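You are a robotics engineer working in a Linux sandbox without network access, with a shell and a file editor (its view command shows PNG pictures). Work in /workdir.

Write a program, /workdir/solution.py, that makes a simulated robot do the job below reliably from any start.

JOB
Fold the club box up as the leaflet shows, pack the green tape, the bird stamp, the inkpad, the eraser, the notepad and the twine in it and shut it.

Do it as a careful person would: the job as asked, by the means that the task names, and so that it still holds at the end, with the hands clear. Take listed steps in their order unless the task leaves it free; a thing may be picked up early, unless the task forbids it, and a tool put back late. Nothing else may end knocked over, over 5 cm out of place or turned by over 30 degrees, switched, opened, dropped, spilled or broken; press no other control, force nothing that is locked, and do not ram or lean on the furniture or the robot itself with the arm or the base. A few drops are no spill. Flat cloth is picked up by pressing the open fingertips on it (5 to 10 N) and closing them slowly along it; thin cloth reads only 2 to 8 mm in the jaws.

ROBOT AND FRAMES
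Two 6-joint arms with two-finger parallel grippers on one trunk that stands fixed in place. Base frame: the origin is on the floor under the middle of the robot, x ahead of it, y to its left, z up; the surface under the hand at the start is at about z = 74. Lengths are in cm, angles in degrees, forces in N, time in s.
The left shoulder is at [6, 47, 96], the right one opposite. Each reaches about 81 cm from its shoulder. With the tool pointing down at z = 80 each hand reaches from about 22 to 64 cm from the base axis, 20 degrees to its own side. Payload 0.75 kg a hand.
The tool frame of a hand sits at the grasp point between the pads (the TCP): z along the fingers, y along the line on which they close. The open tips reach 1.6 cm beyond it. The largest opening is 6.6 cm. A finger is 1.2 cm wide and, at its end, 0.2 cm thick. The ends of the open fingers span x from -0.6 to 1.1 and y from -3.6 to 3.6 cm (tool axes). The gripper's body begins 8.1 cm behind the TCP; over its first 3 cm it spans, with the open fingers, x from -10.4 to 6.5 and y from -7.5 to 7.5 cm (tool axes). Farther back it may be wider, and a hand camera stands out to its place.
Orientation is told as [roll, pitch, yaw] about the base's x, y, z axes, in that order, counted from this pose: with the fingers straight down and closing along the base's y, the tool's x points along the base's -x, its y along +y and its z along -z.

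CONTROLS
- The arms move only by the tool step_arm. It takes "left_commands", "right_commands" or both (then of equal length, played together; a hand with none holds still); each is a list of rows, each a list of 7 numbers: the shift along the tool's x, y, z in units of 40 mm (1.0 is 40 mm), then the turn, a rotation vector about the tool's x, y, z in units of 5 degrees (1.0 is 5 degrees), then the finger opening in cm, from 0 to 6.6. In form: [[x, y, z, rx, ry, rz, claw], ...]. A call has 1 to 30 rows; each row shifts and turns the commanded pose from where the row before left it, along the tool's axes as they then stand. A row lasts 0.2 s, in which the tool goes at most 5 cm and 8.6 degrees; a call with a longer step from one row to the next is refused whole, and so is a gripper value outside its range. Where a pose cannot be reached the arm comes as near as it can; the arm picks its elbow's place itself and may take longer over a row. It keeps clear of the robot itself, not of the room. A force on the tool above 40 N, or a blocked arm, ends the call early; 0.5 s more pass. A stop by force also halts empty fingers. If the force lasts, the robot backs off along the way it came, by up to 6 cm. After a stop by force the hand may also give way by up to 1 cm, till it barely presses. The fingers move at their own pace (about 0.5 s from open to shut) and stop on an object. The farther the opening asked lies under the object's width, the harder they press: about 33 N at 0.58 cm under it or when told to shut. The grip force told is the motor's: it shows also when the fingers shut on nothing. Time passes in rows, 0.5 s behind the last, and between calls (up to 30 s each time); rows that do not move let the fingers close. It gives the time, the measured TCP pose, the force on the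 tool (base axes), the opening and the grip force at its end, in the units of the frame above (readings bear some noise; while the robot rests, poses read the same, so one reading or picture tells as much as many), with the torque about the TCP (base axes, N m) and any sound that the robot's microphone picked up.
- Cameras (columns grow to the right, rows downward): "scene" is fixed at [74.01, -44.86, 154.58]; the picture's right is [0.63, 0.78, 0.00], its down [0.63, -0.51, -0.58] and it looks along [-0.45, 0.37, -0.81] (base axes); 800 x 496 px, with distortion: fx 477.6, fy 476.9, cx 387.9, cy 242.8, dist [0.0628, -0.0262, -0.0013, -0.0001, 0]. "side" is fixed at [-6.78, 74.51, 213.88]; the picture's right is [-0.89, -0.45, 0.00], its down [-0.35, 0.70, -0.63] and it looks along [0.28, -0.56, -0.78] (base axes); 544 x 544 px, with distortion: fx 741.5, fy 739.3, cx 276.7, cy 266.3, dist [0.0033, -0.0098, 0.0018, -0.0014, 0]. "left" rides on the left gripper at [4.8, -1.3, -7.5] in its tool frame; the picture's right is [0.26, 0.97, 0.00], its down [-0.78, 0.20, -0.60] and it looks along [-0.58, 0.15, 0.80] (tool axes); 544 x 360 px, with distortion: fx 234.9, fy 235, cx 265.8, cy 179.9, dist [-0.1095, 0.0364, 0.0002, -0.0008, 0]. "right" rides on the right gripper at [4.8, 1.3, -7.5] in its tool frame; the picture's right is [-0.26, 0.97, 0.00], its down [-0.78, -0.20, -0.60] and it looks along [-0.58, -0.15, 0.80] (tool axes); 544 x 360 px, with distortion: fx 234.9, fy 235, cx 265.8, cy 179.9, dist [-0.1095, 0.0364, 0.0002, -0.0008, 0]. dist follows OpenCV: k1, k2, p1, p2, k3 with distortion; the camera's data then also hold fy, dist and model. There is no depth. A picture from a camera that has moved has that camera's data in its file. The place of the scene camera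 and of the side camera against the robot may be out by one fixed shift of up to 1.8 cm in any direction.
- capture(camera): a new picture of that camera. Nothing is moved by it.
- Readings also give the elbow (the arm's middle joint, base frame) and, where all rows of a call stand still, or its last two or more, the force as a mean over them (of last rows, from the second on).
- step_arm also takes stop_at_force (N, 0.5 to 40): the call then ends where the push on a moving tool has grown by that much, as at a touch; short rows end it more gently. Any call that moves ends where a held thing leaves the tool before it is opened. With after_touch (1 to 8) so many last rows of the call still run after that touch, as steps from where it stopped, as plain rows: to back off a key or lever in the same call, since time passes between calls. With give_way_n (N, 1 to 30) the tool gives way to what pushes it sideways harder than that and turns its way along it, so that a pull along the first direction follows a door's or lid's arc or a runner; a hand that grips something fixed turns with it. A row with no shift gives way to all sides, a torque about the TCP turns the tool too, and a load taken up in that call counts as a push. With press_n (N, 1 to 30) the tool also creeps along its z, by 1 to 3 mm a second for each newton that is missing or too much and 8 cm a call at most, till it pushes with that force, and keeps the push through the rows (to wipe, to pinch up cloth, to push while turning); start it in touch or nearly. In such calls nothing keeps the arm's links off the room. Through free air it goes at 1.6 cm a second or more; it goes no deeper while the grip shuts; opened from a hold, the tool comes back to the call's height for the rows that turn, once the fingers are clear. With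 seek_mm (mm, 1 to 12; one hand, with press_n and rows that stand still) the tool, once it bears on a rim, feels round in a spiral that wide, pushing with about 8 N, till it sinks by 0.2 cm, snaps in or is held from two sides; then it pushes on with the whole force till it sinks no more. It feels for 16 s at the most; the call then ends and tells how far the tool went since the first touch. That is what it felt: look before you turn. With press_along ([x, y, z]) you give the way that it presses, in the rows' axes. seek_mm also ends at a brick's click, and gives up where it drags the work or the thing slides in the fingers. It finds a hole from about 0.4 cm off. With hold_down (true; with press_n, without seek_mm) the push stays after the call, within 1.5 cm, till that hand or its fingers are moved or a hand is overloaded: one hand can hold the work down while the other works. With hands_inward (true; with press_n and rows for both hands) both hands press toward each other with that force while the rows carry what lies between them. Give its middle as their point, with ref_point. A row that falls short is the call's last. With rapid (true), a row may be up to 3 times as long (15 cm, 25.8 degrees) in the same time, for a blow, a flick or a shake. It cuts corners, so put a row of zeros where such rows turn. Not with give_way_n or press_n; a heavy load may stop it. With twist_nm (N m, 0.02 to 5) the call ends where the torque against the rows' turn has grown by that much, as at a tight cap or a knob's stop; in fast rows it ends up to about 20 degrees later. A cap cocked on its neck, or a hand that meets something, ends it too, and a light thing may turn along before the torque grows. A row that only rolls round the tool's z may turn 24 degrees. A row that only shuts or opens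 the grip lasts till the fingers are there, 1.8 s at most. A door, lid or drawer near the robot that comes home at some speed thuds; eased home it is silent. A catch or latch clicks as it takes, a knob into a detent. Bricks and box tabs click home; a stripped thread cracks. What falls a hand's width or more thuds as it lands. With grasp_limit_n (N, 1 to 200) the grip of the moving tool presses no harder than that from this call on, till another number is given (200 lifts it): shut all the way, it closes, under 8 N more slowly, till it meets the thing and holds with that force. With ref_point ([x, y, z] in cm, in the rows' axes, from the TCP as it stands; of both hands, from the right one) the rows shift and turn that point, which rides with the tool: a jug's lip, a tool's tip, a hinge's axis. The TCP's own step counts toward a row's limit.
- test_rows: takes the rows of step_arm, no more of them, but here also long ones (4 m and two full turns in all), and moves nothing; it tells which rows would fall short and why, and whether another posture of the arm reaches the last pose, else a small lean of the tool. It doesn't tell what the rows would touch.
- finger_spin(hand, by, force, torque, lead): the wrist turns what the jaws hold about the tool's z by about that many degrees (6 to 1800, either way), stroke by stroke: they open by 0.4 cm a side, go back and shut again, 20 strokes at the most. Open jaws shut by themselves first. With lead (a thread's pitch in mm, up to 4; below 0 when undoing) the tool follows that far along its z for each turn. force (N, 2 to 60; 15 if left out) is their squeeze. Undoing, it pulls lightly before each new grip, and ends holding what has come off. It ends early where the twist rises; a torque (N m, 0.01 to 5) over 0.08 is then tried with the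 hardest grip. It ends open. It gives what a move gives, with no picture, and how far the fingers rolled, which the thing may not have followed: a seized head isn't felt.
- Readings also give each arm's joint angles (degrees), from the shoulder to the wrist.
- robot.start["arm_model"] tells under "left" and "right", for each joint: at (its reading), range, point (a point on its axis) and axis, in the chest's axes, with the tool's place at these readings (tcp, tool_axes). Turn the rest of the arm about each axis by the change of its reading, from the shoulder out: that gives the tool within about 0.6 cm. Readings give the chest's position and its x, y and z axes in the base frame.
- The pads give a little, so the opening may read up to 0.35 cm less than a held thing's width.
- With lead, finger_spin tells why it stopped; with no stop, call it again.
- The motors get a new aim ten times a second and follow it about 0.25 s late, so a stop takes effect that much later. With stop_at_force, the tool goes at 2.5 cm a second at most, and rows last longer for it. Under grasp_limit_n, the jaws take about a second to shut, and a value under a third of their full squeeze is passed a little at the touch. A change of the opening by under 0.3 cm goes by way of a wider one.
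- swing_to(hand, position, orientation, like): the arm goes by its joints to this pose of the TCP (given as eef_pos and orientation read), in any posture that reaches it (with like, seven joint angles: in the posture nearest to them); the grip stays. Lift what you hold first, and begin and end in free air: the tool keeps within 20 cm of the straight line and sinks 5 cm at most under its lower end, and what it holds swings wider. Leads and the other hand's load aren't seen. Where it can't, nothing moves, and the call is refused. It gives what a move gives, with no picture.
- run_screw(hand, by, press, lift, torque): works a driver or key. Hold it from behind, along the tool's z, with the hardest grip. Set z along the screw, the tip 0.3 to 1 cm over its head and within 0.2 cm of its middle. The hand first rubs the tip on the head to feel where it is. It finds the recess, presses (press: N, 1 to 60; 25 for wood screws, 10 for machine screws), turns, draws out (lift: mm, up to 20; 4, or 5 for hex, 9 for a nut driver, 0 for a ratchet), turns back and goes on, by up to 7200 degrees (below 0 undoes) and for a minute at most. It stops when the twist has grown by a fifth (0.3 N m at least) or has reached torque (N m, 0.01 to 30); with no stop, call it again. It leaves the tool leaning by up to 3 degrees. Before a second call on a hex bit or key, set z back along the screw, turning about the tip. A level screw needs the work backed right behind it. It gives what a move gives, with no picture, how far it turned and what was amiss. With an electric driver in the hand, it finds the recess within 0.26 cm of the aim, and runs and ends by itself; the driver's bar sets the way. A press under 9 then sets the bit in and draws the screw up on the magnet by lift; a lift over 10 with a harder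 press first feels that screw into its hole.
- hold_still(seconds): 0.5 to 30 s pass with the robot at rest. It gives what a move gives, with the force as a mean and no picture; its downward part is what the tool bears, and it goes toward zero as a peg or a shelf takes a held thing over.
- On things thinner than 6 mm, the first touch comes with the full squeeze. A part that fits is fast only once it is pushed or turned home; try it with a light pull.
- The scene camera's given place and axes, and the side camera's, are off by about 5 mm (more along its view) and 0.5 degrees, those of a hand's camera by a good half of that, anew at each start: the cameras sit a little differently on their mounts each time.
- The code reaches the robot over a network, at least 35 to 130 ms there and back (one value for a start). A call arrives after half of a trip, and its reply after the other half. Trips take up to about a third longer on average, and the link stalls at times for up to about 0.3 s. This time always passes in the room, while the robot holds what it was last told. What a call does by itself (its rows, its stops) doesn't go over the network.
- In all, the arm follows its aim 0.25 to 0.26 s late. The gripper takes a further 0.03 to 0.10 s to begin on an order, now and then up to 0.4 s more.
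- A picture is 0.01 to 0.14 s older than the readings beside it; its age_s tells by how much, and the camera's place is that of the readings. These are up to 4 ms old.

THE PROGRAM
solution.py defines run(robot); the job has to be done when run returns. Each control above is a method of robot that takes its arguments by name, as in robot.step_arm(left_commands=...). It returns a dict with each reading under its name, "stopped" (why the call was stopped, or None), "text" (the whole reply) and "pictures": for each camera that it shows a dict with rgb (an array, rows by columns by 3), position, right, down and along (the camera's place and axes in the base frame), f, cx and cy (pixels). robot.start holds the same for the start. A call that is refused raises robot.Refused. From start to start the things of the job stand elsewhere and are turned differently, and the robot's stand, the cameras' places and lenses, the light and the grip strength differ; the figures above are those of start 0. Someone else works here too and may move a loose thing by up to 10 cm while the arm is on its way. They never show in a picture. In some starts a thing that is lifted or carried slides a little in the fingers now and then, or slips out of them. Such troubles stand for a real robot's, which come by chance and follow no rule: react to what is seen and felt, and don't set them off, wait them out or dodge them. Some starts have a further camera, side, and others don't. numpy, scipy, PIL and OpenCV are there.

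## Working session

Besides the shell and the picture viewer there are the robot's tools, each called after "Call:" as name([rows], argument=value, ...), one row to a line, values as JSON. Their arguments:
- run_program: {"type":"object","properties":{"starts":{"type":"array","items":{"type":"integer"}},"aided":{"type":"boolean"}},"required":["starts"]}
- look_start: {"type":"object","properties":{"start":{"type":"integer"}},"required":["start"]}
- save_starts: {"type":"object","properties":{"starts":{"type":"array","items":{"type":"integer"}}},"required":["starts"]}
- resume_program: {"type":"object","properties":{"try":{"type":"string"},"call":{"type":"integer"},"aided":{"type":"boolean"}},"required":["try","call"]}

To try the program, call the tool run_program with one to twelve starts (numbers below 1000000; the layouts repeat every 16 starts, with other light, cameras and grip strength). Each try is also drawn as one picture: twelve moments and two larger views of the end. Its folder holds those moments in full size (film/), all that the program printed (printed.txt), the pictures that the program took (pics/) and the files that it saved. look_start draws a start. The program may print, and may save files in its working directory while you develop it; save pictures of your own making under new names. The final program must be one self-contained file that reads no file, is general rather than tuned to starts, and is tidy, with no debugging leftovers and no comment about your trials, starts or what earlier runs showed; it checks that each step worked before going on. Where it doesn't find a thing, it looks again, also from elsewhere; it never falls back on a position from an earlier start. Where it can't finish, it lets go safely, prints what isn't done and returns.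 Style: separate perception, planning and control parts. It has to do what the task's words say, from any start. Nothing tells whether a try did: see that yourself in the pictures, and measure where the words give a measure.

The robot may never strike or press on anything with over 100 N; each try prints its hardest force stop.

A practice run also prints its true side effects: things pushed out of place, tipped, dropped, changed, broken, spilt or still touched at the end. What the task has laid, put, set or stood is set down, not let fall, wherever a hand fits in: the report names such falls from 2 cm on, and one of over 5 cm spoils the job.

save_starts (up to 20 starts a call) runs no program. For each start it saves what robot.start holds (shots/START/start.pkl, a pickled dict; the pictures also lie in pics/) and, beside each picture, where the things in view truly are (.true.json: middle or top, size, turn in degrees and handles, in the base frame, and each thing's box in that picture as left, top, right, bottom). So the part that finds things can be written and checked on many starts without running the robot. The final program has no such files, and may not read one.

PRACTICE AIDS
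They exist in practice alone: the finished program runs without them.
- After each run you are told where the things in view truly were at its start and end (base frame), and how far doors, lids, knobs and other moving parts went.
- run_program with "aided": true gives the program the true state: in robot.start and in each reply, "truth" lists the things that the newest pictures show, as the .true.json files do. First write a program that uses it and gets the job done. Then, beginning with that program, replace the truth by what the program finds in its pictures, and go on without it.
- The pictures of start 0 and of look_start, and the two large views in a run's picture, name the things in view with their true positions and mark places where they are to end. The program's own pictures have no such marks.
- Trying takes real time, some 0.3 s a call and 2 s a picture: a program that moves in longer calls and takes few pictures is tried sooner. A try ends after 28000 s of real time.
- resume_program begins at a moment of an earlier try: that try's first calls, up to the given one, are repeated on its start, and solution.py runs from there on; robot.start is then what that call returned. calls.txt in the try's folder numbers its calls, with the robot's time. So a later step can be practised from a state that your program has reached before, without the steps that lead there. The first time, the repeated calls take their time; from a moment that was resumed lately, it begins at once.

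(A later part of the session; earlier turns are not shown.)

```bash
cd /workdir; for d in runs/054_start* runs/058_start*; do echo "== $d $(sed -n '/^CK s6/,/^CK s7/p' $d/log.txt | grep -c ' under ')"; sed -n '/^CK s6/,/^CK s7/p' $d/log.txt | grep -E ' (under|pinned|started|look) ' | head -5 | cut -c1-150; done
```

```text
== runs/054_start0 0
== runs/054_start1 4
462 under r [22.5 -5.3  1.4] F [-9 -9  6] w 3.96 | [28.9, -3.6] -5.0 33 
471 pinned l [14.  -0.6  0.3] F [ 4 -6 21] w 0.0 | [29.5, -3.5] -4.0 44 side+=87 flap=8
474 look lerisc 0.77 [28.6 -3.1 -3.9] err [] front:90/53 top:77/55 inner:106/63 flap:10/8 side-:93/88
475 started r [22.4 -4.8  1.6] F [-5 -3  5] w 3.96 | [29.5, -3.5] -4.0 44 flap=0
478 look lerisc 0.78 [28.5 -3.2 -3.8] err [] front:89/53 top:77/55 inner:106/63 flap:0/0 side-:94/88
== runs/054_start100 2
423 under r [22.3 -5.   1.6] F [-8 -4  3] w 4.0 | [29.9, -4.0] -5.0 34 
432 pinned l [14.1 -0.8  0.3] F [ 12 -13  24] w 0.0 | [30.4, -4.0] -4.0 45 flap=16
435 look lerisc 0.86 [28.5 -3.8 -4.2] err [] flap:16/16
436 started r [22.8 -5.7  1.8] F [-10 -11   4] w 4.03 | [30.3, -3.9] -5.0 45 flap=9
439 look lerisc 0.86 [28.3 -3.7 -4.4] err [] flap:8/9
== runs/054_start102 0
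== runs/054_start103 2
469 under r [22.4 -5.   1.6] F [-9 -6  4] w 3.99 | [29.8, -3.8] -4.0 34 back=42
478 pinned l [14.1 -0.5  0.3] F [ 14 -14  22] w 0.0 | [30.3, -3.5] -4.0 45 flap=13
481 look lerisc 0.62 [28.4 -3.7 -4.3] err [] front:92/53 top:76/54 inner:29/63 flap:15/14
482 started r [22.5 -4.9  1.8] F [-9 -6  3] w 3.98 | [30.2, -3.4] -4.0 45 flap=3
485 look lerisc 0.67 [28.3 -3.6 -4.3] err [] front:96/53 top:76/54 inner:29/63 flap:3/3 side-:92/86
== runs/054_start105 0
== runs/054_start107 1
516 under r [22.3 -5.1  1.6] F [-7 -4  4] w 4.0 | [29.6, -3.7] -5.0 34 back=42
525 pinned l [14.1 -0.6  0.4] F [ 14 -15  23] w 0.0 | [30.0, -3.7] -5.0 45 flap=13
528 look lerisc 0.96 [28.5 -3.6 -4.3] err [] flap:15/17
529 started r [22.5 -5.4  1.5] F [-8 -5  3] w 4.03 | [29.9, -3.6] -5.0 45 flap=19
532 look lerisc 0.94 [28.3 -3.6 -4.3] err [] flap:16/19
== runs/054_start110 2
472 under r [22.5 -5.4  1.5] F [-7 -9  9] w 3.96 | [29.5, -3.5] -5.0 34 
481 pinned l [14.1 -0.5  0.2] F [ 7 -8 22] w 0.0 | [29.9, -3.5] -4.0 46 flap=11
484 look lerisc 0.90 [28.4 -3.4 -4.1] err [] flap:9/10
485 started r [22.1 -4.9  1.8] F [-2 -1  2] w 3.96 | [29.9, -3.4] -4.0 46 flap=0
488 look lerisc 0.90 [28.4 -3.4 -4. ] err [] flap:1/0
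== runs/054_start111 3
428 under r [22.1 -5.   1.6] F [-10  -5   3] w 3.99 | [29.6, -3.4] -4.0 34 back=44
437 pinned l [14.1 -0.5  0.3] F [ 13 -10  22] w 0.0 | [29.9, -3.3] -5.0 45 flap=13
440 look lerisc 0.90 [28.2 -3.2 -4.6] err [] flap:15/15
441 started r [22.3 -4.9  1.9] F [-8 -6  3] w 3.99 | [29.8, -3.2] -4.0 45 flap=2
444 look lerisc 0.92 [28.1 -3.2 -4.4] err [] flap:2/2
== runs/054_start13 2
543 under r [22.4 -5.   1.5] F [-8 -5  3] w 3.97 | [29.4, -3.3] -4.0 32 
552 pinned l [14.1 -0.7  0.4] F [ 11 -13  19] w 0.0 | [30.0, -3.1] -4.0 45 flap=10
555 look lerisc 0.57 [28.7 -2.8 -4.5] err [] front:90/53 top:77/55 inner:107/63 flap:14/10
556 started r [22.3 -4.8  1.7] F [-8 -5  3] w 3.97 | [29.8, -3.0] -4.0 45 flap=1
559 look lerisc 0.61 [28.4 -2.8 -4.1] err [] front:90/53 top:77/55 inner:107/63 flap:1/1
== runs/054_start3 1
542 under r [22.1 -4.8  1.7] F [-9 -6  3] w 4.0 | [29.8, -3.7] -5.0 35 back=44
551 pinned l [14.1 -0.6  0.4] F [ 16 -16  21] w 0.0 | [30.3, -3.7] -4.0 45 flap=12
554 look lerisc 0.83 [28.5 -3.5 -4. ] err [] flap:15/12
555 started r [22.5 -5.1  1.7] F [-10  -6   2] w 4.0 | [30.0, -3.4] -5.0 45 flap=26
558 look lerisc 0.76 [28.1 -3.2 -5.2] err [] flap:24/26
== runs/054_start98 1
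470 under r [22.4 -4.9  1.4] F [-9 -6  3] w 4.0 | [29.3, -3.3] -5.0 33 back=42
478 pinned l [14.2 -0.6  0.4] F [ 14 -14  22] w 0.0 | [29.9, -3.2] -5.0 46 back=45 flap=14
481 look lerisc 0.93 [28.5 -3.1 -5.1] err [] flap:16/14
482 started r [22.6 -5.   1.7] F [-5 -4  3] w 4.01 | [29.7, -3.0] -6.0 45 flap=26
485 look lerisc 0.90 [28.3 -2.8 -6. ] err [] flap:25/26
== runs/058_start208 4
398 under r [22.6 -5.4  1.5] F [-7 -7  4] w 3.99 | [29.2, -3.6] -4.0 34 back=42
407 pinned l [14.1 -0.6  0.3] F [ 5 -5 20] w 0.0 | [29.7, -3.6] -2.0 46 back=46 flap=4
410 look lerisc 0.63 [28.1 -3.3 -2.2] err [] flap:3/4
411 started r [22.2 -4.8  1.8] F [-10  -6   5] w 3.97 | [29.7, -3.6] -2.0 46 flap=0
414 look lerisc 0.63 [28.2 -3.3 -2.2] err [] flap:-0/0
== runs/058_start209 1
446 under r [22.3 -5.   1.6] F [-9 -5  3] w 3.99 | [28.6, -3.7] -5.0 34 back=42
455 pinned l [14.2 -0.8  0.4] F [ 10 -12  22] w 0.0 | [29.4, -3.8] -4.0 46 back=46 lid=2 flap=10
458 look lerisc 0.92 [28.4 -3.1 -4.4] err [] flap:16/10
459 started r [22.4 -5.3  1.5] F [-8 -8  2] w 4.03 | [29.2, -3.6] -5.0 46 flap=20
462 look lerisc 0.94 [28.2 -3.2 -4.3] err [] flap:18/20
== runs/058_start213 1
423 under r [22.3 -4.9  1.5] F [-8 -5  4] w 4.0 | [29.6, -3.6] -6.0 34 back=43
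432 pinned l [14.1 -0.6  0.3] F [ 13 -12  22] w 0.0 | [30.2, -3.6] -5.0 45 back=45 flap=12
435 look lerisc 0.67 [28.5 -3.2 -5.4] err [] flap:15/12
436 started r [22.6 -5.1  1.5] F [-3 -5  1] w 4.06 | [30.0, -3.4] -6.0 45 flap=22
439 look lerisc 0.63 [28.1 -3.2 -5.9] err [] flap:21/23
== runs/058_start214 2
437 under r [22.3 -5.1  1.5] F [-8 -6  3] w 3.99 | [29.5, -4.0] -5.0 34 back=42
446 pinned l [14.  -0.6  0.3] F [ 9 -9 22] w 0.0 | [29.9, -3.9] -4.0 45 flap=15
449 look lerisc 0.95 [28.2 -3.7 -3.7] err [] flap:13/16
450 started r [22.4 -5.1  1.8] F [-7 -3  3] w 3.99 | [29.8, -3.7] -5.0 45 flap=3
453 look lerisc 0.94 [28.1 -3.5 -4.2] err [] flap:2/3
== runs/058_start215 2
408 under r [22.2 -5.   1.6] F [-10  -5   3] w 4.0 | [29.4, -2.9] -5.0 34 
415 pinned l [14.  -0.6  0.4] F [ 12 -11  21] w 0.0 | [29.9, -2.9] -5.0 45 side+=89 flap=12
418 look lerisc 0.90 [28.1 -2.8 -5.3] err [] flap:15/13
419 started r [22.3 -4.8  1.9] F [-11  -5   3] w 4.0 | [29.8, -2.8] -5.0 45 flap=2
422 look lerisc 0.91 [28.  -2.9 -5.3] err [] flap:3/2
== runs/058_start216 1
407 under r [22.2 -5.   1.4] F [-8 -6  3] w 4.0 | [29.7, -3.7] -4.0 34 
416 pinned l [13.9 -0.6  0.3] F [ 8 -9 21] w 0.0 | [30.3, -3.6] -4.0 46 flap=11
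419 look lerisc 0.70 [28.4 -3.4 -3.6] err [] flap:14/11
420 started r [22.3 -5.5  1.3] F [-10  -8   3] w 4.03 | [30.1, -3.5] -5.0 46 flap=16
423 look lerisc 0.71 [28.1 -3.2 -4.3] err [] flap:14/16
== runs/058_start217 4
488 under r [22.3 -5.   1.6] F [-7 -5  3] w 4.0 | [29.7, -3.3] -7.0 34 back ear+=85 back=43
497 pinned l [13.9 -0.4  0.4] F [ 5 -6 22] w 0.0 | [30.3, -3.1] -7.0 45 flap=14
500 look lerisc 0.86 [28.5 -3.1 -6.5] err [] flap:14/14
501 started r [22.3 -4.9  2. ] F [-3 -2  4] w 4.0 | [30.3, -3.1] -7.0 45 flap=1
504 look lerisc 0.86 [28.5 -3.  -6.5] err [] flap:0/1
== runs/058_start218 4
524 under r [22.4 -5.   1.5] F [-3 -2  3] w 3.98 | [29.6, -3.4] -5.0 34 back=42
532 pinned l [14.1 -0.7  0.4] F [ 13 -12  20] w 0.0 | [30.2, -3.3] -5.0 45 flap=12 back=45
535 look lerisc 0.91 [28.4 -3.2 -5.3] err [] flap:16/12
536 started r [22.3 -4.8  1.8] F [-4 -2  3] w 3.98 | [30.1, -3.2] -5.0 45 flap=1
539 look lerisc 0.93 [28.3 -3.1 -5.3] err [] flap:-0/1
== runs/058_start219 3
436 under r [22.7 -5.3  1.6] F [-7 -5  3] w 4.0 | [29.6, -3.7] -6.0 34 
445 pinned l [14.  -0.7  0.3] F [ 6 -5 21] w 0.0 | [30.1, -3.7] -6.0 46 flap=5
448 look lerisc 0.94 [28.5 -3.4 -5.4] err [] flap:3/4
449 started r [22.8 -5.1  1.9] F [-8 -3  3] w 4.0 | [30.1, -3.7] -6.0 46 flap=1
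452 look lerisc 0.94 [28.4 -3.4 -5.4] err [] flap:0/1
== runs/058_start220 1
409 under r [22.4 -5.   1.6] F [-8 -5  3] w 4.0 | [30.4, -4.0] -4.0 33 
418 pinned l [14.1 -0.7  0.3] F [ 10 -10  23] w 0.0 | [30.9, -3.8] -3.0 46 flap=14
421 look lerisc 0.92 [28.7 -3.6 -3.5] err [] flap:15/14
422 started r [22.6 -5.3  1.5] F [-10  -8   4] w 4.04 | [30.9, -3.7] -4.0 45 flap=19
425 look lerisc 0.92 [28.5 -3.6 -3.7] err [] flap:17/19
== runs/058_start221 1
436 under r [22.3 -5.   1.4] F [-8 -6  3] w 3.99 | [29.3, -3.9] -6.0 34 
444 pinned l [14.1 -0.7  0.4] F [10 -9 22] w 0.0 | [29.7, -4.0] -5.0 45 flap=13
447 look lerisc 0.93 [28.2 -3.8 -5. ] err [] flap:15/14
448 started r [22.4 -5.1  1.7] F [-7 -6  3] w 3.99 | [29.4, -3.8] -6.0 45 flap=27
451 look lerisc 0.88 [27.9 -3.5 -6.2] err [] flap:25/27
== runs/058_start223 2
461 under r [22.4 -5.   1.4] F [-9 -6  4] w 4.0 | [29.4, -3.4] -5.0 34 back=42
470 pinned l [14.  -0.7  0.3] F [  9 -10  21] w 0.0 | [29.7, -3.4] -4.0 44 flap=10
473 look lerisc 0.85 [28.2 -3.2 -4.3] err [] flap:16/12
474 started r [22.3 -4.9  1.6] F [-11  -5   3] w 4.0 | [29.6, -3.3] -4.0 44 flap=0
477 look lerisc 0.89 [28.1 -3.3 -4.1] err [] flap:-1/0
```

```bash
cd /workdir; grep CK runs/057_start111/log.txt; for s in 214 213; do echo "=== $s"; sed -n '/^CK s9/,/^CK s10/p' runs/058_start$s/log.txt | cut -c1-230 | head -70; done; cat lib/pack.py
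```

```text
CK s11 886 t=1461 wall 434 cpu 30
=== 214
CK s9 594 t=951 wall 1604 cpu 102
594 plan tape l h-45 l12 w3.6 o6.0 -> [33.5  3.1] h-3 front left
597 locate tape [31.6 19.3] 0 0.74 0.99 | [31.6, 19.2, 74.9] -65.0 
597 plan tape l h-45 l12 w3.6 o6.0 -> [33.5  3.1] h-3 front left
600 gripped tape 3.46 | [31.8, 19.2, 74.9] -65.0 
605 down tape 3.46 | [33.8, 2.8, 75.2] -23.0 
609 locate tape [34.  3.] 0 0.66 0.96 | [33.8, 2.8, 75.2] -23.0 
615 look leriscsi 0.75 [35.2 -1.9 -2.9] err [-0.  -0.1  0.1] 
615 plan stamp r h15 l12 w2.8 o5.2 -> [37.6 -6.9] h-3 back right
618 locate stamp [ 35.9 -38. ] 156 0.67 0.81 | [35.7, -38.3, 75.0] 153.0 
618 plan stamp r h-24 l12 w2.8 o5.2 -> [37.6 -6.9] h-3 back right
623 gripped stamp 2.71 | [35.8, -38.3, 75.1] 154.0 1
626 down stamp 2.74 | [38.3, -6.1, 79.4] 178.0 13
630 locate stamp [46.5 -4.4] 172 0.04 0.31 | [38.1, -6.7, 75.4] 175.0 90
636 search stamp [ 44.6 -35.6] 0.43 | [38.1, -6.7, 75.4] 175.0 90
640 look leriscsi 0.78 [36.4  3.7 -3.1] err [ 0.  -0.  -0.1] 
648 pinched r [ 0.3 -9.2  2.9] F [3 4 1] w 0.17 | [36.3, 3.3] -3.0 1 
649 carried r [ 0.4 -9.1  3. ] F [ 4  7 -1] w 0.17 | [35.5, -1.7] -4.0 2 
657 look leriscsi 0.74 [35.5 -1.9 -3.3] err [ 0.  -0.2  0.7] back:42/42
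657 plan stamp r h-45 l12 w2.8 o4.1 -> [37.9 -6.8] h-3 back right
660 locate stamp [ 45.6 -13.9] 138 0.00 0.23 | [37.3, -12.1, 75.4] 177.0 90
666 search stamp [ 44.6 -35.6] 0.43 | [37.3, -12.1, 75.4] 177.0 90
671 search stamp [ 37.1 -13.7] 0.27 | [37.3, -12.1, 75.4] 177.0 90
676 search stamp [ 44.5 -35.1] 0.35 | [37.3, -12.1, 75.4] 177.0 90
681 search stamp [ 44.5 -35.1] 0.29 | [37.3, -12.1, 75.4] 177.0 90
686 search stamp [ 44.5 -35.1] 0.28 | [37.3, -12.1, 75.4] 177.0 90
686 search stamp [ 44.5 -35.1] 0.28 | [37.3, -12.1, 75.4] 177.0 90
686 trouble the bird stamp was not found
694 look leriscsi 0.74 [35.5 -1.9 -3.3] err [ 0.  -0.2  0.7] 
694 plan inkpad r h34 l0 w3.3 o5.7 -> [ 28.  -33.5] h67 
697 locate inkpad [ 30.4 -31.3] 32 0.91 0.98 | [30.2, -31.4, 74.9] 32.0 
697 plan inkpad r h32 l12 w3.3 o5.7 -> [33.5 -6.5] h-3 front right
702 gripped inkpad 3.17 | [30.3, -31.5, 75.0] 32.0 
705 down inkpad 3.17 | [33.9, -6.7, 75.3] -4.0 1
709 locate inkpad [34.1 -6.7] 88 0.97 0.96 | [33.9, -6.9, 75.2] -3.0 
715 look leriscsi 0.75 [35.3 -2.3 -2.2] err [ 0.  -0.2 -0.2] 
715 plan eraser l h-40 l12 w2.2 o4.6 -> [37.9 -2.6] h-2 back middle
718 locate eraser [39.5 20.7] 140 0.90 0.93 | [39.6, 20.4, 74.8] -40.0 
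718 plan eraser l h-40 l12 w2.2 o4.6 -> [37.9 -2.6] h-2 back middle
723 gripped eraser 2.08 | [39.6, 20.4, 74.8] -40.0 
728 down eraser 2.08 | [38.2, -2.9, 75.1] -2.0 
732 locate eraser [38.4 -2.6] 178 0.89 0.90 | [38.2, -2.9, 75.1] -2.0 
738 look leriscsi 0.73 [35.4 -2.3 -2.3] err [ 0.1 -0.1 -0.3] 
738 plan notepad l h-30 l12 w4.0 o6.4 -> [38.3  2.2] h-2 back left
741 locate notepad [48.4 22.5] 60 0.99 0.97 | [48.5, 22.3, 74.8] 150.0 
741 plan notepad l h-120 l12 w4.0 o6.4 -> [38.3  2.2] h-2 back left
745 locate notepad [48.5 22.5] 60 0.99 0.97 | [48.5, 22.3, 74.8] 150.0 
745 plan notepad l h60 l12 w4.0 o6.4 -> [38.3  2.2] h-2 back left
750 gripped notepad 3.89 | [48.6, 22.2, 74.8] 150.0 
753 down notepad 3.89 | [38.2, 1.9, 75.1] 88.0 1
757 locate notepad [38.3  2.2] 88 0.97 0.99 | [38.1, 1.9, 75.1] 88.0 
763 look leriscsi 0.70 [35.4 -2.3 -2.2] err [ 0.1 -0.1 -0.2] 
763 plan twine r h15 l12 w3.2 o5.6 -> [33.6 -2.2] h-2 front middle
766 locate twine [ 46.7 -34.6] 0 0.71 0.58 | [46.5, -35.0, 75.0] 104.0 
766 plan twine r h15 l12 w3.2 o5.6 -> [33.6 -2.2] h-2 front middle
770 gripped twine 3.04 | [46.6, -35.1, 75.0] 104.0 
773 down twine 3.04 | [33.6, -2.2, 75.3] 87.0 1
777 locate twine [33.7 -2. ] 0 0.70 0.98 | [33.6, -2.2, 75.3] 87.0 
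783 look leriscsi 0.71 [35.4 -2.3 -2.2] err [ 0.1 -0.1 -0.2] back ear+:91/86
CK s10 783 t=1218 wall 2016 cpu 158
=== 213
CK s9 541 t=865 wall 1450 cpu 83
541 plan tape l h-60 l12 w3.6 o6.0 -> [33.6  3.2] h-3 front left
544 locate tape [54.7 14.3] 0 0.74 0.99 | [54.8, 14.2, 74.9] -172.0 
544 plan tape l h-60 l12 w3.6 o6.0 -> [33.6  3.2] h-3 front left
547 gripped tape 3.48 | [54.9, 14.0, 74.9] -172.0 
550 down tape 3.48 | [33.7, 2.9, 75.2] -116.0 1
554 locate tape [33.7  3.1] 0 0.64 0.93 | [33.7, 3.0, 75.2] -116.0 
560 look leriscsi 0.83 [35.2 -1.7 -3.5] err [-0.1 -0.1 -0.5] wing-:93/88
560 plan stamp r h15 l12 w2.8 o5.2 -> [37.6 -6.6] h-3 back right
563 locate stamp [ 47.9 -32.2] 6.00 0.66 0.81 | [48.2, -32.4, 75.0] -174.0 
563 plan stamp r h6 l12 w2.8 o5.2 -> [37.6 -6.6] h-3 back right
566 gripped stamp 2.70 | [48.3, -32.4, 75.0] -174.0 
569 down stamp 2.70 | [37.9, -6.6, 75.3] 176.0 
573 locate stamp [37.7 -6.3] 176 0.62 0.94 | [37.9, -6.5, 75.3] 176.0 
579 look leriscsi 0.78 [35.3 -1.6 -3.4] err [-0.1 -0.1 -0.4] 
579 plan inkpad r h60 l12 w3.3 o5.7 -> [33.2 -6.3] h-3 front right
582 locate inkpad [ 33.5 -33.2] 46 0.93 0.98 | [33.7, -33.4, 74.9] -136.0 
582 plan inkpad r h46 l12 w3.3 o5.7 -> [33.2 -6.3] h-3 front right
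587 gripped inkpad 3.22 | [33.7, -33.4, 74.9] -135.0 
590 down inkpad 3.22 | [33.5, -6.6, 75.2] 175.0 
594 locate inkpad [33.4 -6.5] 88 0.97 0.97 | [33.5, -6.8, 75.2] 176.0 
600 look leriscsi 0.80 [35.1 -1.9 -2.6] err [-0.1 -0.   0.4] wing-:93/88
600 plan eraser l h-45 l12 w2.2 o4.6 -> [37.7 -2.2] h-3 back middle
603 locate eraser [32.3 21.3] 120 0.90 0.90 | [32.4, 21.2, 74.8] -60.0 
603 plan eraser l h-60 l12 w2.2 o4.6 -> [37.7 -2.2] h-3 back middle
606 gripped eraser 2.12 | [32.4, 21.1, 74.8] -60.0 
611 down eraser 2.12 | [37.8, -2.3, 75.1] -2.0 1
615 locate eraser [37.7 -2. ] 178 0.87 0.94 | [37.8, -2.2, 75.1] -2.0 
621 look leriscsi 0.79 [35.3 -2.  -2.6] err [-0.1 -0.   0.4] 
621 plan notepad l h-60 l42 w4.0 o6.4 -> [54.5 12.5] h-70 
624 locate notepad [61.1  8.5] 72 0.95 0.88 | [61.3, 8.1, 74.8] -108.0 
624 trouble the notepad cannot be reached
632 look leriscsi 0.79 [35.3 -2.  -2.6] err [-0.1 -0.   0.4] 
632 trouble the notepad cannot be reached
638 look leriscsi 0.79 [35.3 -2.  -2.5] err [-0.1 -0.   0.5] wing-:93/88
638 trouble the notepad cannot be reached
644 look leriscsi 0.78 [35.3 -2.  -2.6] err [-0.1 -0.   0.4] 
652 pinched r [ 0.6 -9.1  3.1] F [4 5 0] w 0.2 | [35.4, -2.1] -2.0  
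653 carried r [ 0.7 -9.2  3.1] F [-3 -8  5] w 0.2 | [35.8, 1.8] -4.0  
661 look leriscsi 0.79 [35.8  1.8 -3.5] err [-0.  -0.   0.5] back:43/43
661 trouble the notepad cannot be reached
667 look leriscsi 0.80 [35.8  1.8 -3.6] err [ 0.  -0.   0.4] 
667 trouble the notepad cannot be reached
673 look leriscsi 0.79 [35.8  1.8 -3.5] err [ 0.  -0.   0.5] 
673 trouble the notepad cannot be reached
679 look leriscsi 0.81 [35.8  1.8 -3.5] err [ 0.  -0.   0.5] 
679 trouble the notepad cannot be reached
685 look leriscsi 0.80 [35.8  1.8 -3.5] err [ 0.  -0.   0.5] 
FAILED packing the things it did not come out right in 7 tries {'side+': 88.7, 'front ear+': 89.6, 'back ear+': 85.8, 'front': 89.4, 'top': 81.1, 'wing+': 86.3, 'side-': 89.0, 'back ear-': 86.7, 'front ear-': 89.6, 'inner': 97.9, 
ERR [('run', 69), ('run', 6), ('run', 58), ('pack', 139), ('repeat', 52)] plan.Trouble: it did not come out right in 7 tries
from collections import Counter
from watch import *


class Packer:
    """The hand movements that pick the things up and put them down."""
    HOVER = pose((0, 0, -7))

    def __init__(self, world, mover, watcher, planner):
        self.world, self.mover, self.watcher, self.planner = world, mover, watcher, planner
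        self.tries = Counter()

    def rest(self, hand):
        start = self.mover.aimed(hand)
        if gap(start, Watcher.REST[hand])[0] > 2:
            self.mover.move(hand, pose((*start[:2, 3], max(start[2, 3], TABLE + 10)), start[:3, :3]), free=True)
            self.mover.swing({hand: Watcher.REST[hand]}, OPEN)

    def hover(self, thing, grasp):
        """Bring the open fingers over a thing. Returns whether that was only a small move."""
        mover, hand = self.mover, grasp.hand
        target = holding(thing.place, grasp.heading, grasp.lean) @ self.HOVER
        distance, angle = gap(mover.aimed(hand), target)
        self.rest(OTHER[hand])
        if distance > 6 or angle > 60:
            start = mover.aimed(hand)
            if start[2, 3] < TABLE + 10:
                mover.move(hand, pose((*start[:2, 3], TABLE + 11), start[:3, :3]), free=True)
            mover.swing({hand: pose((*target[:2, 3], TABLE + 11), target[:3, :3])}, OPEN)
        mover.move(hand, target, free=True)
        return distance < 2.5 and angle < 50

    def approach(self, thing, plan):
        """Hover over a thing till it has been measured from there. Returns the transfer that plan gives."""
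        measured = settled = False
        for _ in range(8):
            self.planner.set_obstacles(thing)
            transfer = plan(thing)
            if transfer is None:
                raise Trouble(f"the {thing.name} cannot be reached")
            MARK(self, "plan", thing.name, transfer)
            if (self.hover(thing, transfer.grasp) and measured) or settled:
                return transfer
            before = thing.place if measured else np.inf
            measured = self.watcher.locate(thing, transfer.grasp.hand)
            settled = measured and np.linalg.norm(thing.place - before) < 0.8
            if not measured:
                self.rest(transfer.grasp.hand)
                if not self.watcher.search(thing, self.watcher.pictures(), 0.55):
                    self.watcher.look_round_for(thing)
        raise Trouble(f"the {thing.name} could not be measured")

    def move_thing(self, thing, plan):
        """Pick a thing up and set it down where plan says; then see where it lies."""
        transfer = self.approach(thing, plan)
        if transfer.slot and self.planner.is_packed(thing):
            return
        mover, grasp, hand = self.mover, transfer.grasp, transfer.grasp.hand
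        arm, way = mover.arms[hand], self.planner.carry_way(thing, transfer)
        try:
            mover.place(hand, holding(thing.place, grasp.heading, grasp.lean), grasp.opening, 7, 0.15)
            mover.set_grip(hand, SHUT)
            MARK(self, "gripped", thing.name, arm.width)
            if arm.width < 1.0:
                raise Trouble(f"the {thing.name} was missed")
            mover.carrying = True
            mover.follow({hand: mover.joint_path(hand, mover.line(hand, way[:1], 6) + way[1:])}, free=True)
            if arm.width < 1.0:
                raise Trouble(f"the {thing.name} slipped out")
            mover.place(hand, way[-1], within=0.15)
            mover.move(hand, holding(transfer.place, transfer.heading, grasp.lean, -0.3 if transfer.slot else -0.45), speed=5)
            MARK(self, "down", thing.name, arm.width)
            mover.set_grip(hand, min(OPEN, arm.width + 1.0))
            thing.place = transfer.place
        except Trouble as trouble:
            print(trouble)
            thing.place = mover.tip(hand)[:2, 3]
            mover.set_grip(hand, min(OPEN, max(arm.width + 1.0, 3.0)))
        mover.carrying, thing.yaw = False, None
        mover.move(hand, pose(2 * Z) @ mover.aimed(hand) @ self.HOVER, free=True)
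        mover.set_grip(hand, OPEN)
        if not self.watcher.locate(thing, hand):
            self.rest(hand)
            self.watcher.search(thing, self.watcher.pictures(), 0.55)

    def clear_the_way(self):
        """Set aside the things that lie where the box is to be folded, as far as that can be done."""
        planner = self.planner
        while True:
            zone = planner.work_zone()
            things = [thing for thing in planner.in_the_way() if self.tries[thing.name] < 4]
            if not things:
                break
            thing = min(things, key=lambda thing: (self.tries[thing.name], planner.side_of(thing), -zone[TABLE_GRID.index(thing.place)]))
            self.tries[thing.name] += 1
            try:
                self.move_thing(thing, lambda thing: planner.to_parking(thing, zone))
            except Trouble as trouble:
                print(trouble)
                MARK(self, "trouble", trouble)
        for hand in HANDS:
            self.rest(hand)

    def pack(self, thing):
        """Put a thing into the box, or on a handier spot where it cannot go there at once."""
        self.move_thing(thing, lambda thing: self.planner.to_slot(thing) or self.planner.to_handier_spot(thing))
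        for hand in HANDS:
            self.rest(hand)
```

```bash
cd /workdir; cat lib/plan.py; cat lib/rig.py; cat solution.py
```

```text
from collections import namedtuple
from functools import lru_cache
from itertools import product
from scipy.spatial import cKDTree
from things import *
from shape import *

# ---------------------------------------------------------------------------------------------
# Planning: where the box is worked on, and how the things are grasped, carried and put down
# ---------------------------------------------------------------------------------------------
OPEN, SHUT = 6.6, 0.0
SIDE = {"left": 1, "right": -1}
TAG = {"left": "+", "right": "-"}
OTHER = {"left": "right", "right": "left"}
POSTURE = {"left": vec(50, 25, 100, 0, 60, 0), "right": vec(30, 25, 100, 0, 60, 0)}
WRIST, WRIST_REACH = vec(-0.6, 0, -21.6), 57.5
STAND_X, STAND_Z = 17.0, 83.3     # the front and top of the robot's own stand
BALANCE = vec(3, 0, 0)            # the point of the blank by which it slides without turning

Grasp = namedtuple("Grasp", "hand heading lean width opening")
Transfer = namedtuple("Transfer", "grasp place heading slot")


class Trouble(Exception):
    """A step could not be done as planned."""


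def aim(lean, azimuth, yaw):
    """Tool axes: turned by yaw about the vertical, then leant so that they point toward azimuth."""
    a = np.radians(azimuth)
    return turn([np.sin(a), -np.cos(a), 0], lean) @ turn(Z, yaw) @ TOOL_DOWN


def inward(hand, lean, yaw=0.0):
    """Tool axes that lean out to the hand's own side."""
    return aim(lean, -90 * SIDE[hand], yaw)


def on_table(x, y, yaw):
    return pose((x, y, TABLE), turn(Z, yaw))


def holding(place, heading, lean, lift=0.0):
    """The fingertips' pose round a thing that is so far above the table."""
    return pose((*place, TABLE + 0.7 + lift), aim(lean, heading, heading))


@lru_cache(None)
def approach_points(opening):
    """Points on all that the hand sweeps as it comes down along its fingers."""
    points = np.vstack([hand_points(opening) - back * Z for back in (0, 2, 5, 8)])
    cells = np.round(points / np.where(points[:, 2:] > -3, 0.3, 1.2))
    return points[np.unique(np.c_[cells, points[:, 2] > -3], axis=0, return_index=True)[1]]


class Planner:
    UPRIGHT = 12                  # the lean with which things are put into the box
    SLOTS = {"front left": (-1.8, 4.8), "back right": (2.7, -4.8), "front right": (-1.8, -4.8),
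             "back middle": (2.6, -0.2), "back left": (2.7, 4.6), "front middle": (-1.8, 0.0)}

    def __init__(self, world, things, heights):
        self.world, self.things = world, things
        x, y = np.moveaxis(TABLE_GRID.xy, 2, 0)
        _, blobs, sizes, _ = cv2.connectedComponentsWithStats((heights > 0).astype(np.uint8))
        small = sizes[blobs, cv2.CC_STAT_AREA] * TABLE_GRID.cell ** 2 < 60
        for thing in things:
            near = np.linalg.norm(TABLE_GRID.xy - thing.place, axis=2) < thing.radius + 1.2
            heights[near | (small & np.isin(blobs, blobs[near]))] = 0
        self.open_table = distance_to(heights > 0)
        self.front = front = x[np.argmax(np.mean(heights == 0, 1, where=np.abs(y) < 40) > 0.5), 0]
        back = x[(heights >= 6) & (x > front + 25) & (np.abs(y + 6) < 14)].min(initial=90)
        self.middle = (front + back) / 2
        self.fold_pose = on_table(np.clip(np.clip(36.5, front + 13, back - 25.5), 35.4, 38.5), -6, 2)
        self.tip_pose, self.pack_pose = on_table(28.5, -3.5, -5), on_table(35.5, -1.5, -3)
        heights[x < front + 1.5] = 0
        layers = []
        for level in np.arange(0.5, 31):
            solid = (heights > level - 1) & (heights > 0)
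            skin = solid & ((cv2.erode(solid.astype(np.uint8), np.ones((3, 3), np.uint8)) == 0) | (heights <= level))
            layers.append(np.c_[TABLE_GRID.xy[skin], np.full(skin.sum(), TABLE + level)])
        self.room = cKDTree(np.vstack(layers))

    def box_way(self):
        """The poses through which the blank is slid to where it is folded."""
        start, goal = self.world.box, self.fold_pose
        change = wrap(yaw_of(goal) - yaw_of(start))
        pivot = apply(goal, BALANCE) if abs(change) < 50 else vec(self.middle, -8, TABLE)
        yaws = yaw_of(start) + np.linspace(0, change, int(abs(change) / 50) + 2)
        way = [on_table(*pivot[:2], yaw) @ pose(-BALANCE) for yaw in yaws] + [goal]
        return way[1:] if gap(start, way[0])[0] < 3.5 else way

    def turning_points(self, target):
        """For each hand a point on a small outer panel: pressing on these, the hands can turn the blank."""
        points = [vec(x, side * y, 0) for x, y in ((-8, 11.2), (0, 11.4), (7.8, 11.2), (16.5, 10.5), (22.3, 0)) for side in (1, -1)]
        boxes = self.world.box, target

        def handy(hand, point):
            poses = [pose(apply(box, point), inward(hand, 20)) for box in boxes]
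            return min(T[0, 3] for T in poses) > STAND_X + 7 and self.workable(hand, *poses)

        def worth(pair):
            apart = [box[:3, :3] @ (pair[0] - pair[1]) for box in boxes]
            return min(d[1] for d in apart) + np.linalg.norm(apart[0])
        pairs = list(product(*([point for point in points if handy(hand, point)] for hand in HANDS)))
        if not pairs or worth(max(pairs, key=worth)) < 30:
            raise Trouble("the blank cannot be turned from here")
        return dict(zip(HANDS, max(pairs, key=worth)))

    def work_zone(self):
        """How far each cell lies from where the box and the folding fingers will pass."""
        way = [self.world.box] + self.box_way() + [self.tip_pose]
        cells = np.zeros(TABLE_GRID.shape, bool)
        for first, last in zip(way, way[1:]):
            for t in np.linspace(0, 1, 8):
                cells |= footprint(panel_frames(blend(first, last, t), {}))
        for box, x in ((self.fold_pose, 0), (self.tip_pose, 16.3)):
            cells[TABLE_GRID.index(apply(box, block_points((x - 2.5, -20.5, 0), (x + 2.5, 20.5, 0), 0.3)))] = True
        return distance_to(cells)

    def in_the_way(self):
        zone = self.work_zone()
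        return [thing for thing in self.things if zone[TABLE_GRID.index(thing.place)] < thing.radius + 1.2]

    def side_of(self, thing):
        return "left" if thing.place[1] > self.fold_pose[1, 3] else "right"

    def is_packed(self, thing, slack=0.0):
        """Whether a thing lies in the box, clear of where the flap and the wings go in."""
        x, y, _ = apply(inverse(self.world.box), thing.surface()).T
        return x.min() > -4.45 - slack and x.max() < 5.6 + slack and np.abs(y).max() < 8.2 + slack

    def free_slots(self, thing):
        """The places in the box that no other thing takes up, the thing's own first."""
        taken = [apply(inverse(self.world.box), (*other.place, TABLE))[:2] for other in self.things if other is not thing]
        own = list(self.SLOTS)[self.things.index(thing)]
        slots = sorted(self.SLOTS, key=lambda slot: (slot != own, "middle" in slot))
        return [slot for slot in slots if np.abs(np.array(taken) - self.SLOTS[slot]).max(1).min() > 3.3]

    def bearing(self, hand, place):
        x, y = place - self.world.kinematics[hand].shoulder[:2]
        return np.degrees(np.arctan2(y, x))

    def in_reach(self, hand, T):
        return np.linalg.norm(apply(T, WRIST) - self.world.kinematics[hand].shoulder) < WRIST_REACH

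    def workable(self, hand, *poses):
        """Whether the arm goes through these poses with its wrist well bent."""
        q = POSTURE[hand]
        for T in poses:
            q = self.world.joints_for(hand, T, q) if self.in_reach(hand, T) else None
            if q is None or q[4] < 12 or abs(q[3]) > 80 or abs(q[5]) > 160:
                return False
        return True

    def set_obstacles(self, moved):
        """Note what stands about, apart from the thing that is to be moved."""
        frames = self.world.frames()
        card = np.vstack([apply(frames[name], surface_samples(name, 0.4)) for name in NAMES])
        others = [thing.surface() for thing in self.things if thing is not moved]
        self.loose = cKDTree(np.vstack([card[card[:, 2] > TABLE + 1.0], *others]))
        self.high_card = card[card[:, 2] > TABLE + 3.5][::2]

    def clearance(self, points):
        """How far points stay from all obstacles, beyond the margin that each kind needs."""
        room, loose = (tree.query(points, distance_upper_bound=4)[0].min() for tree in (self.room, self.loose))
        stand = np.hypot(np.maximum(points[:, 0] - STAND_X, 0), np.maximum(points[:, 2] - STAND_Z, 0)).min()
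        return min(room - 0.9, loose - 0.25, stand - 2.2, 2.0)

    def body_clearance(self, T, back=0.0):
        """How far the hand's body, also where it is drawn back so far, stays from the box, beyond the margin needed."""
        card = apply(inverse(T), self.high_card)
        outside = [np.maximum(0, np.maximum(low - back * Z - card, card - high)) for low, high in BODY]
        return np.linalg.norm(outside, axis=2).min(initial=9) - 1.2

    def approach_clearance(self, T, opening):
        return min(self.clearance(apply(T, approach_points(round(opening, 1)))), self.body_clearance(T, 8))

    def grasps(self, thing):
        """The ways to pick a thing up with their costs, the best first."""
        if thing.is_round or thing.yaw is None:
            sides = [(heading, thing.size[1], 0) for heading in range(0, 360, 15)]
        else:
            sides = [(thing.yaw + 90 * k + skew, thing.size[(k + 1) % 2], skew) for k in range(4) for skew in (0, -12, 12, -24, 24)]
        found = []
        for hand, (heading, width, skew), lean in product(HANDS, sides, (self.UPRIGHT, 0, 24, 34, 42, 48)):
            bearing = self.bearing(hand, thing.place)
            twist, T = wrap(heading - bearing), holding(thing.place, heading, lean)
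            if abs(twist) > 140 or not self.in_reach(hand, T):
                continue
            for spare in (2.4, 1.3):
                opening = min(OPEN, width + spare + abs(skew) / 25)
                room = self.approach_clearance(T, opening)
                if room > 0:
                    cost = abs(lean - self.UPRIGHT) / 25 + abs(skew) / 12 + abs(twist) / 150 + width / 4 + 0.4 / (room + 0.1) - spare / 2
                    found.append((cost, Grasp(hand, bearing + twist, lean, width, opening)))
        return sorted(found, key=lambda option: option[0])

    def to_slot(self, thing):
        """A transfer into the box, or None."""
        grasps, heading = self.grasps(thing), yaw_of(self.world.box)
        for slot in self.free_slots(thing):
            place = apply(self.world.box, (*self.SLOTS[slot], 0))[:2]
            for _, grasp in grasps:
                square = thing.is_round or thing.yaw is None or abs(wrap(2 * (grasp.heading - thing.yaw))) % 180 < 1
                if (grasp.lean == self.UPRIGHT and square and grasp.width < thing.size[1] + 0.1
                        and self.workable(grasp.hand, holding(place, heading, grasp.lean))
                        and self.workable(grasp.hand, holding(thing.place, grasp.heading, grasp.lean))):
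                    return Transfer(grasp, place, heading, slot)
        return None

    def spots(self, thing, zone, spare):
        """Free spots outside a zone, some way apart from each other, the nearest and roomiest first."""
        cells = TABLE_GRID.xy
        others = np.min([np.linalg.norm(cells - other.place, axis=2) - other.radius for other in self.things if other is not thing], 0)
        room = np.minimum.reduce([zone - 1.3, self.open_table - 0.8, others - 1.2, cells[..., 0] - STAND_X - 4.5, 60 - cells[..., 0]]) - thing.radius
        cost = np.linalg.norm(cells - thing.place, axis=2) / 12 - np.minimum(room, 2.5) / 2
        free, spots = cells[room >= spare][np.argsort(cost[room >= spare])], []
        while len(free) and len(spots) < 150:
            spots.append(free[0])
            free = free[np.linalg.norm(free - free[0], axis=1) > 2.2]
        return spots

    def to_parking(self, thing, zone):
        """A transfer to a free spot outside a zone, from where the thing is easy to take again, or None."""
        crowd = {hand: sum(self.side_of(other) == hand for other in self.things if other is not thing) for hand in HANDS}
        grasps = sorted(self.grasps(thing), key=lambda option: option[0] + 0.3 * crowd[option[1].hand] ** 2)
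        kinds = {}
        for _, grasp in grasps:
            kind = grasp.hand, grasp.lean
            if kind not in kinds and self.workable(grasp.hand, holding(thing.place, grasp.heading, grasp.lean)):
                kinds[kind] = grasp
        for spare, grasp in product((0.6, 0.0), list(kinds.values())[:4]):
            hand, opening = grasp.hand, min(OPEN, max(grasp.width, thing.size[1]) + 1.4 + spare)
            spots = [spot for spot in self.spots(thing, zone, spare)
                     if self.in_reach(hand, holding(spot, self.bearing(hand, spot), self.UPRIGHT))]
            for place in spots[:25]:
                bearing = self.bearing(hand, place)
                for heading in sorted(bearing + vec(-70, -35, 0, 35, 70), key=lambda h: abs(h - grasp.heading) + 2 * abs(h - bearing)):
                    poses = [holding(place, heading, lean) for lean in {grasp.lean, self.UPRIGHT}]
                    keys = np.linspace((*place, heading), (*thing.place, grasp.heading), 7)
                    if (all(self.approach_clearance(T, opening) > 0.2 + spare for T in poses) and self.workable(hand, *poses)
                            and self.workable(hand, *(holding(key[:2], key[2], grasp.lean, 2) for key in keys))):
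                        return Transfer(grasp, place, heading, None)
        return None

    def to_handier_spot(self, thing):
        """A transfer to any free spot beside the box, or None."""
        elsewhere = np.linalg.norm(TABLE_GRID.xy - thing.place, axis=2) > 3
        return self.to_parking(thing, distance_to(footprint(self.world.frames())) * elsewhere)

    def carry_way(self, thing, transfer):
        """The fingertips' poses from the thing to its new place, as low as the way allows."""
        grasp, start = transfer.grasp, np.r_[thing.place, transfer.grasp.heading]
        end = np.r_[transfer.place, transfer.heading]
        held = apply(inverse(holding(thing.place, grasp.heading, grasp.lean)), thing.surface())
        points = np.vstack([hand_points(grasp.width)[::3], held])
        over_wall = []
        if transfer.slot:
            gate = apply(self.world.box, (self.SLOTS[transfer.slot][0] - 1, SIDE[grasp.hand] * (HALF_Y + 5), 0))[:2]
            over_wall = [holding(gate, transfer.heading, grasp.lean, lift) for lift in (3.3, 5.3, 5.3)]
            over_wall += [holding(place, transfer.heading, grasp.lean, 5.3) for place in np.linspace(gate, transfer.place, 6)[1:]]
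            end = np.r_[gate, transfer.heading]
        detours = sorted(product(range(-20, 21, 4), repeat=2), key=lambda offset: np.hypot(*offset))
        for lift, offset in [*product((1.3,), detours[:45]), *product((3.3, 5.3, 9.0), detours)]:
            via = (start + end) / 2 + (*offset, 0)
            keys = np.vstack([np.linspace(a, b, int(np.max(np.abs(b - a) / (2, 2, 10))) + 2)[1:] for a, b in ((start, via), (via, end))])
            way = [holding(key[:2], key[2], grasp.lean, lift) for key in (start, *keys)]
            needed = [0.5 if min(np.linalg.norm(key[:2] - a[:2]) for a in (start, end)) > 4 else -0.1 for key in keys]
            if (all(self.clearance(apply(T, points)) > least and self.body_clearance(T) > least for T, least in zip(way[1:], needed))
                    and all(T[0, 3] > self.front + 2 for T in way[2:]) and self.workable(grasp.hand, *way, *over_wall)):
                return way + over_wall
        raise Trouble(f"there is no free way for the {thing.name}")
"""development harness for the whole job"""
from dev import *
from job import *
import geo, builtins
T0=time.time(); LIMIT=[900]
class Watchdog(BaseException): pass
SHORT={'green tape':'tape','bird stamp':'stamp'}
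def fmt(x):
    if isinstance(x,Transfer): g=x.grasp; return '%s h%.0f l%d w%.1f o%.1f -> %s h%.0f %s'%(g.hand[0],g.heading,g.lean,g.width,g.opening,np.round(x.place,1),x.heading,x.slot or '')
    if isinstance(x,np.ndarray): return str(np.round(x,1))
    if isinstance(x,(float,np.floating)): return '%.2f'%x if abs(x)<10 else '%.0f'%x
    return str(SHORT.get(x,x) if isinstance(x,str) else x)
class TLink(Link):
    def __init__(s,robot,calls=0):
        super().__init__(robot,calls); s.T={t['name']:t for t in s.truth or []}
    def __getattr__(s,n):
        f=super().__getattr__(n)
        def g(**k):
            if time.time()-T0>LIMIT[0]: log('WATCHDOG'); raise Watchdog()
            r=f(**k)
            for t in r.get('truth') or []: s.T[t['name']]=t
            return r
        return g
Mover.__getstate__=lambda s:{k:v for k,v in s.__dict__.items() if k not in('robot','reading')}
Watcher.__getstate__=lambda s:{k:v for k,v in s.__dict__.items() if k not in('first',)}
class Rig:
    def __init__(s,robot,resume=None,keep=True):
        s.keep=keep; s.last={}
        geo.HOOK[0]=s.mark; builtins.print_=print
        if resume:
            s.job,calls,T=pickle.load(open(ckfile(resume),'rb')); s.link=TLink(robot,calls); s.link.T={**T,**s.link.T}; s.job.mover.robot=s.link; s.job.mover.reading=robot.start
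        else: s.link=TLink(robot); s.job=Job(s.link)
        s.W,s.M=s.job.world,s.job.mover
        old=s.job.watcher.pictures
        def pictures(*c):
            s.pics=old(*c); s.prior=pickle.dumps(s.W); return s.pics
        s.pictures=pictures; s.job.watcher.pictures=pictures
    def ck(s,name):
        del s.job.watcher.pictures; pickle.dump((s.job,s.link.calls,s.link.T),open(name+'.ck','wb')); s.job.watcher.pictures=s.pictures
        log('CK',name,s.link.calls,'t=%.0f'%s.link.last.get('time_s',0),'wall %.0f cpu %.0f'%(time.time()-T0,time.process_time()))
    def tang(s): return {SH[n[9:]]:t['now'] for n,t in s.link.T.items() if 'now' in t and n[9:] in SH}
    def mark(s,who,tag,*a):
        W=s.W; t=s.link.T.get('club box'); A=s.tang(); n=s.link.calls
        if tag in('look','survey'):
            d=[]
            if t and not t.get('tilt',0)>3: d=np.round([W.x[0]-t['centre'][0],W.x[1]-t['centre'][1],wrap(W.x[5]-t['yaw']-90)],1)
            log(n,tag,''.join(p.camera[:2] for p in s.pics),fmt(a[0]),fmt(W.x[[0,1,5]]),'err',d,' '.join('%s:%.0f/%.0f'%(k,W.angles[k],A.get(k,-99)) for k in HINGES if (len(a)>1 and k in a[1]) or abs(W.angles[k]-A.get(k,W.angles[k]))>5))
            if s.keep: pickle.dump((s.prior,s.pics,a[1:],s.link.T),open('look%03d.pk'%n,'wb'))
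        elif tag in HANDS:
            arm=s.M.arms[tag]; Bi=inverse(W.box); new={k:v for k,v in A.items() if abs(v-s.last.get(k,0))>2.5}; s.last.update(new)
            log(n,*map(fmt,a),tag[0],np.round((Bi@s.M.tip(tag))[:3,3],1),'F',(Bi[:3,:3]@arm.force).round().astype(int),'w',arm.width,'|',t and '%s %s %s'%(t['centre'][:2],t['yaw']+90,t['tilt'] or ''),' '.join('%s=%.0f'%kv for kv in new.items()))
        else:
            tr=s.link.T.get(a[0]) if a and isinstance(a[0],str) else None
            log(n,tag,*map(fmt,a),*(['|',tr['centre'],tr.get('yaw'),tr.get('tilt') or ''] if tr and tag!='plan' else []))
    def run(s,first,last):
        steps=s.job.steps()
        for i in range(first,last+1):
            try: steps[i][1]()
            except Trouble as e:
                A=s.tang(); g=lambda k:A.get(k,0); log('FAILED',steps[i][0],e,A)
                ok={2:min(g('side+'),g('side-'))>72,3:min(g(k) for k in HINGES if 'ear' in k)>75,4:g('front')>30,5:g('inner')>95,6:g('back')>30,7:g('flap')>50,8:min(g('wing+'),g('wing-'))>78}.get(i)
                if not ok: raise
                for k,v in A.items(): s.W.expect(k,v,3)
                s.job.folder.rest_both(); s.job.watcher.look()
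            s.ck('s%d'%i)
def ckfile(resume):
    import glob
    run,name=resume.split('/'); return '/workdir/runs/%s_start%d/%s.ck'%(run,startno(),name)
import sys; sys.path[:0]=['/workdir/lib','/workdir']
from rig import *
@guard
def run(robot):
    LIMIT[0]=2850
    Rig(robot).run(0,11)
```

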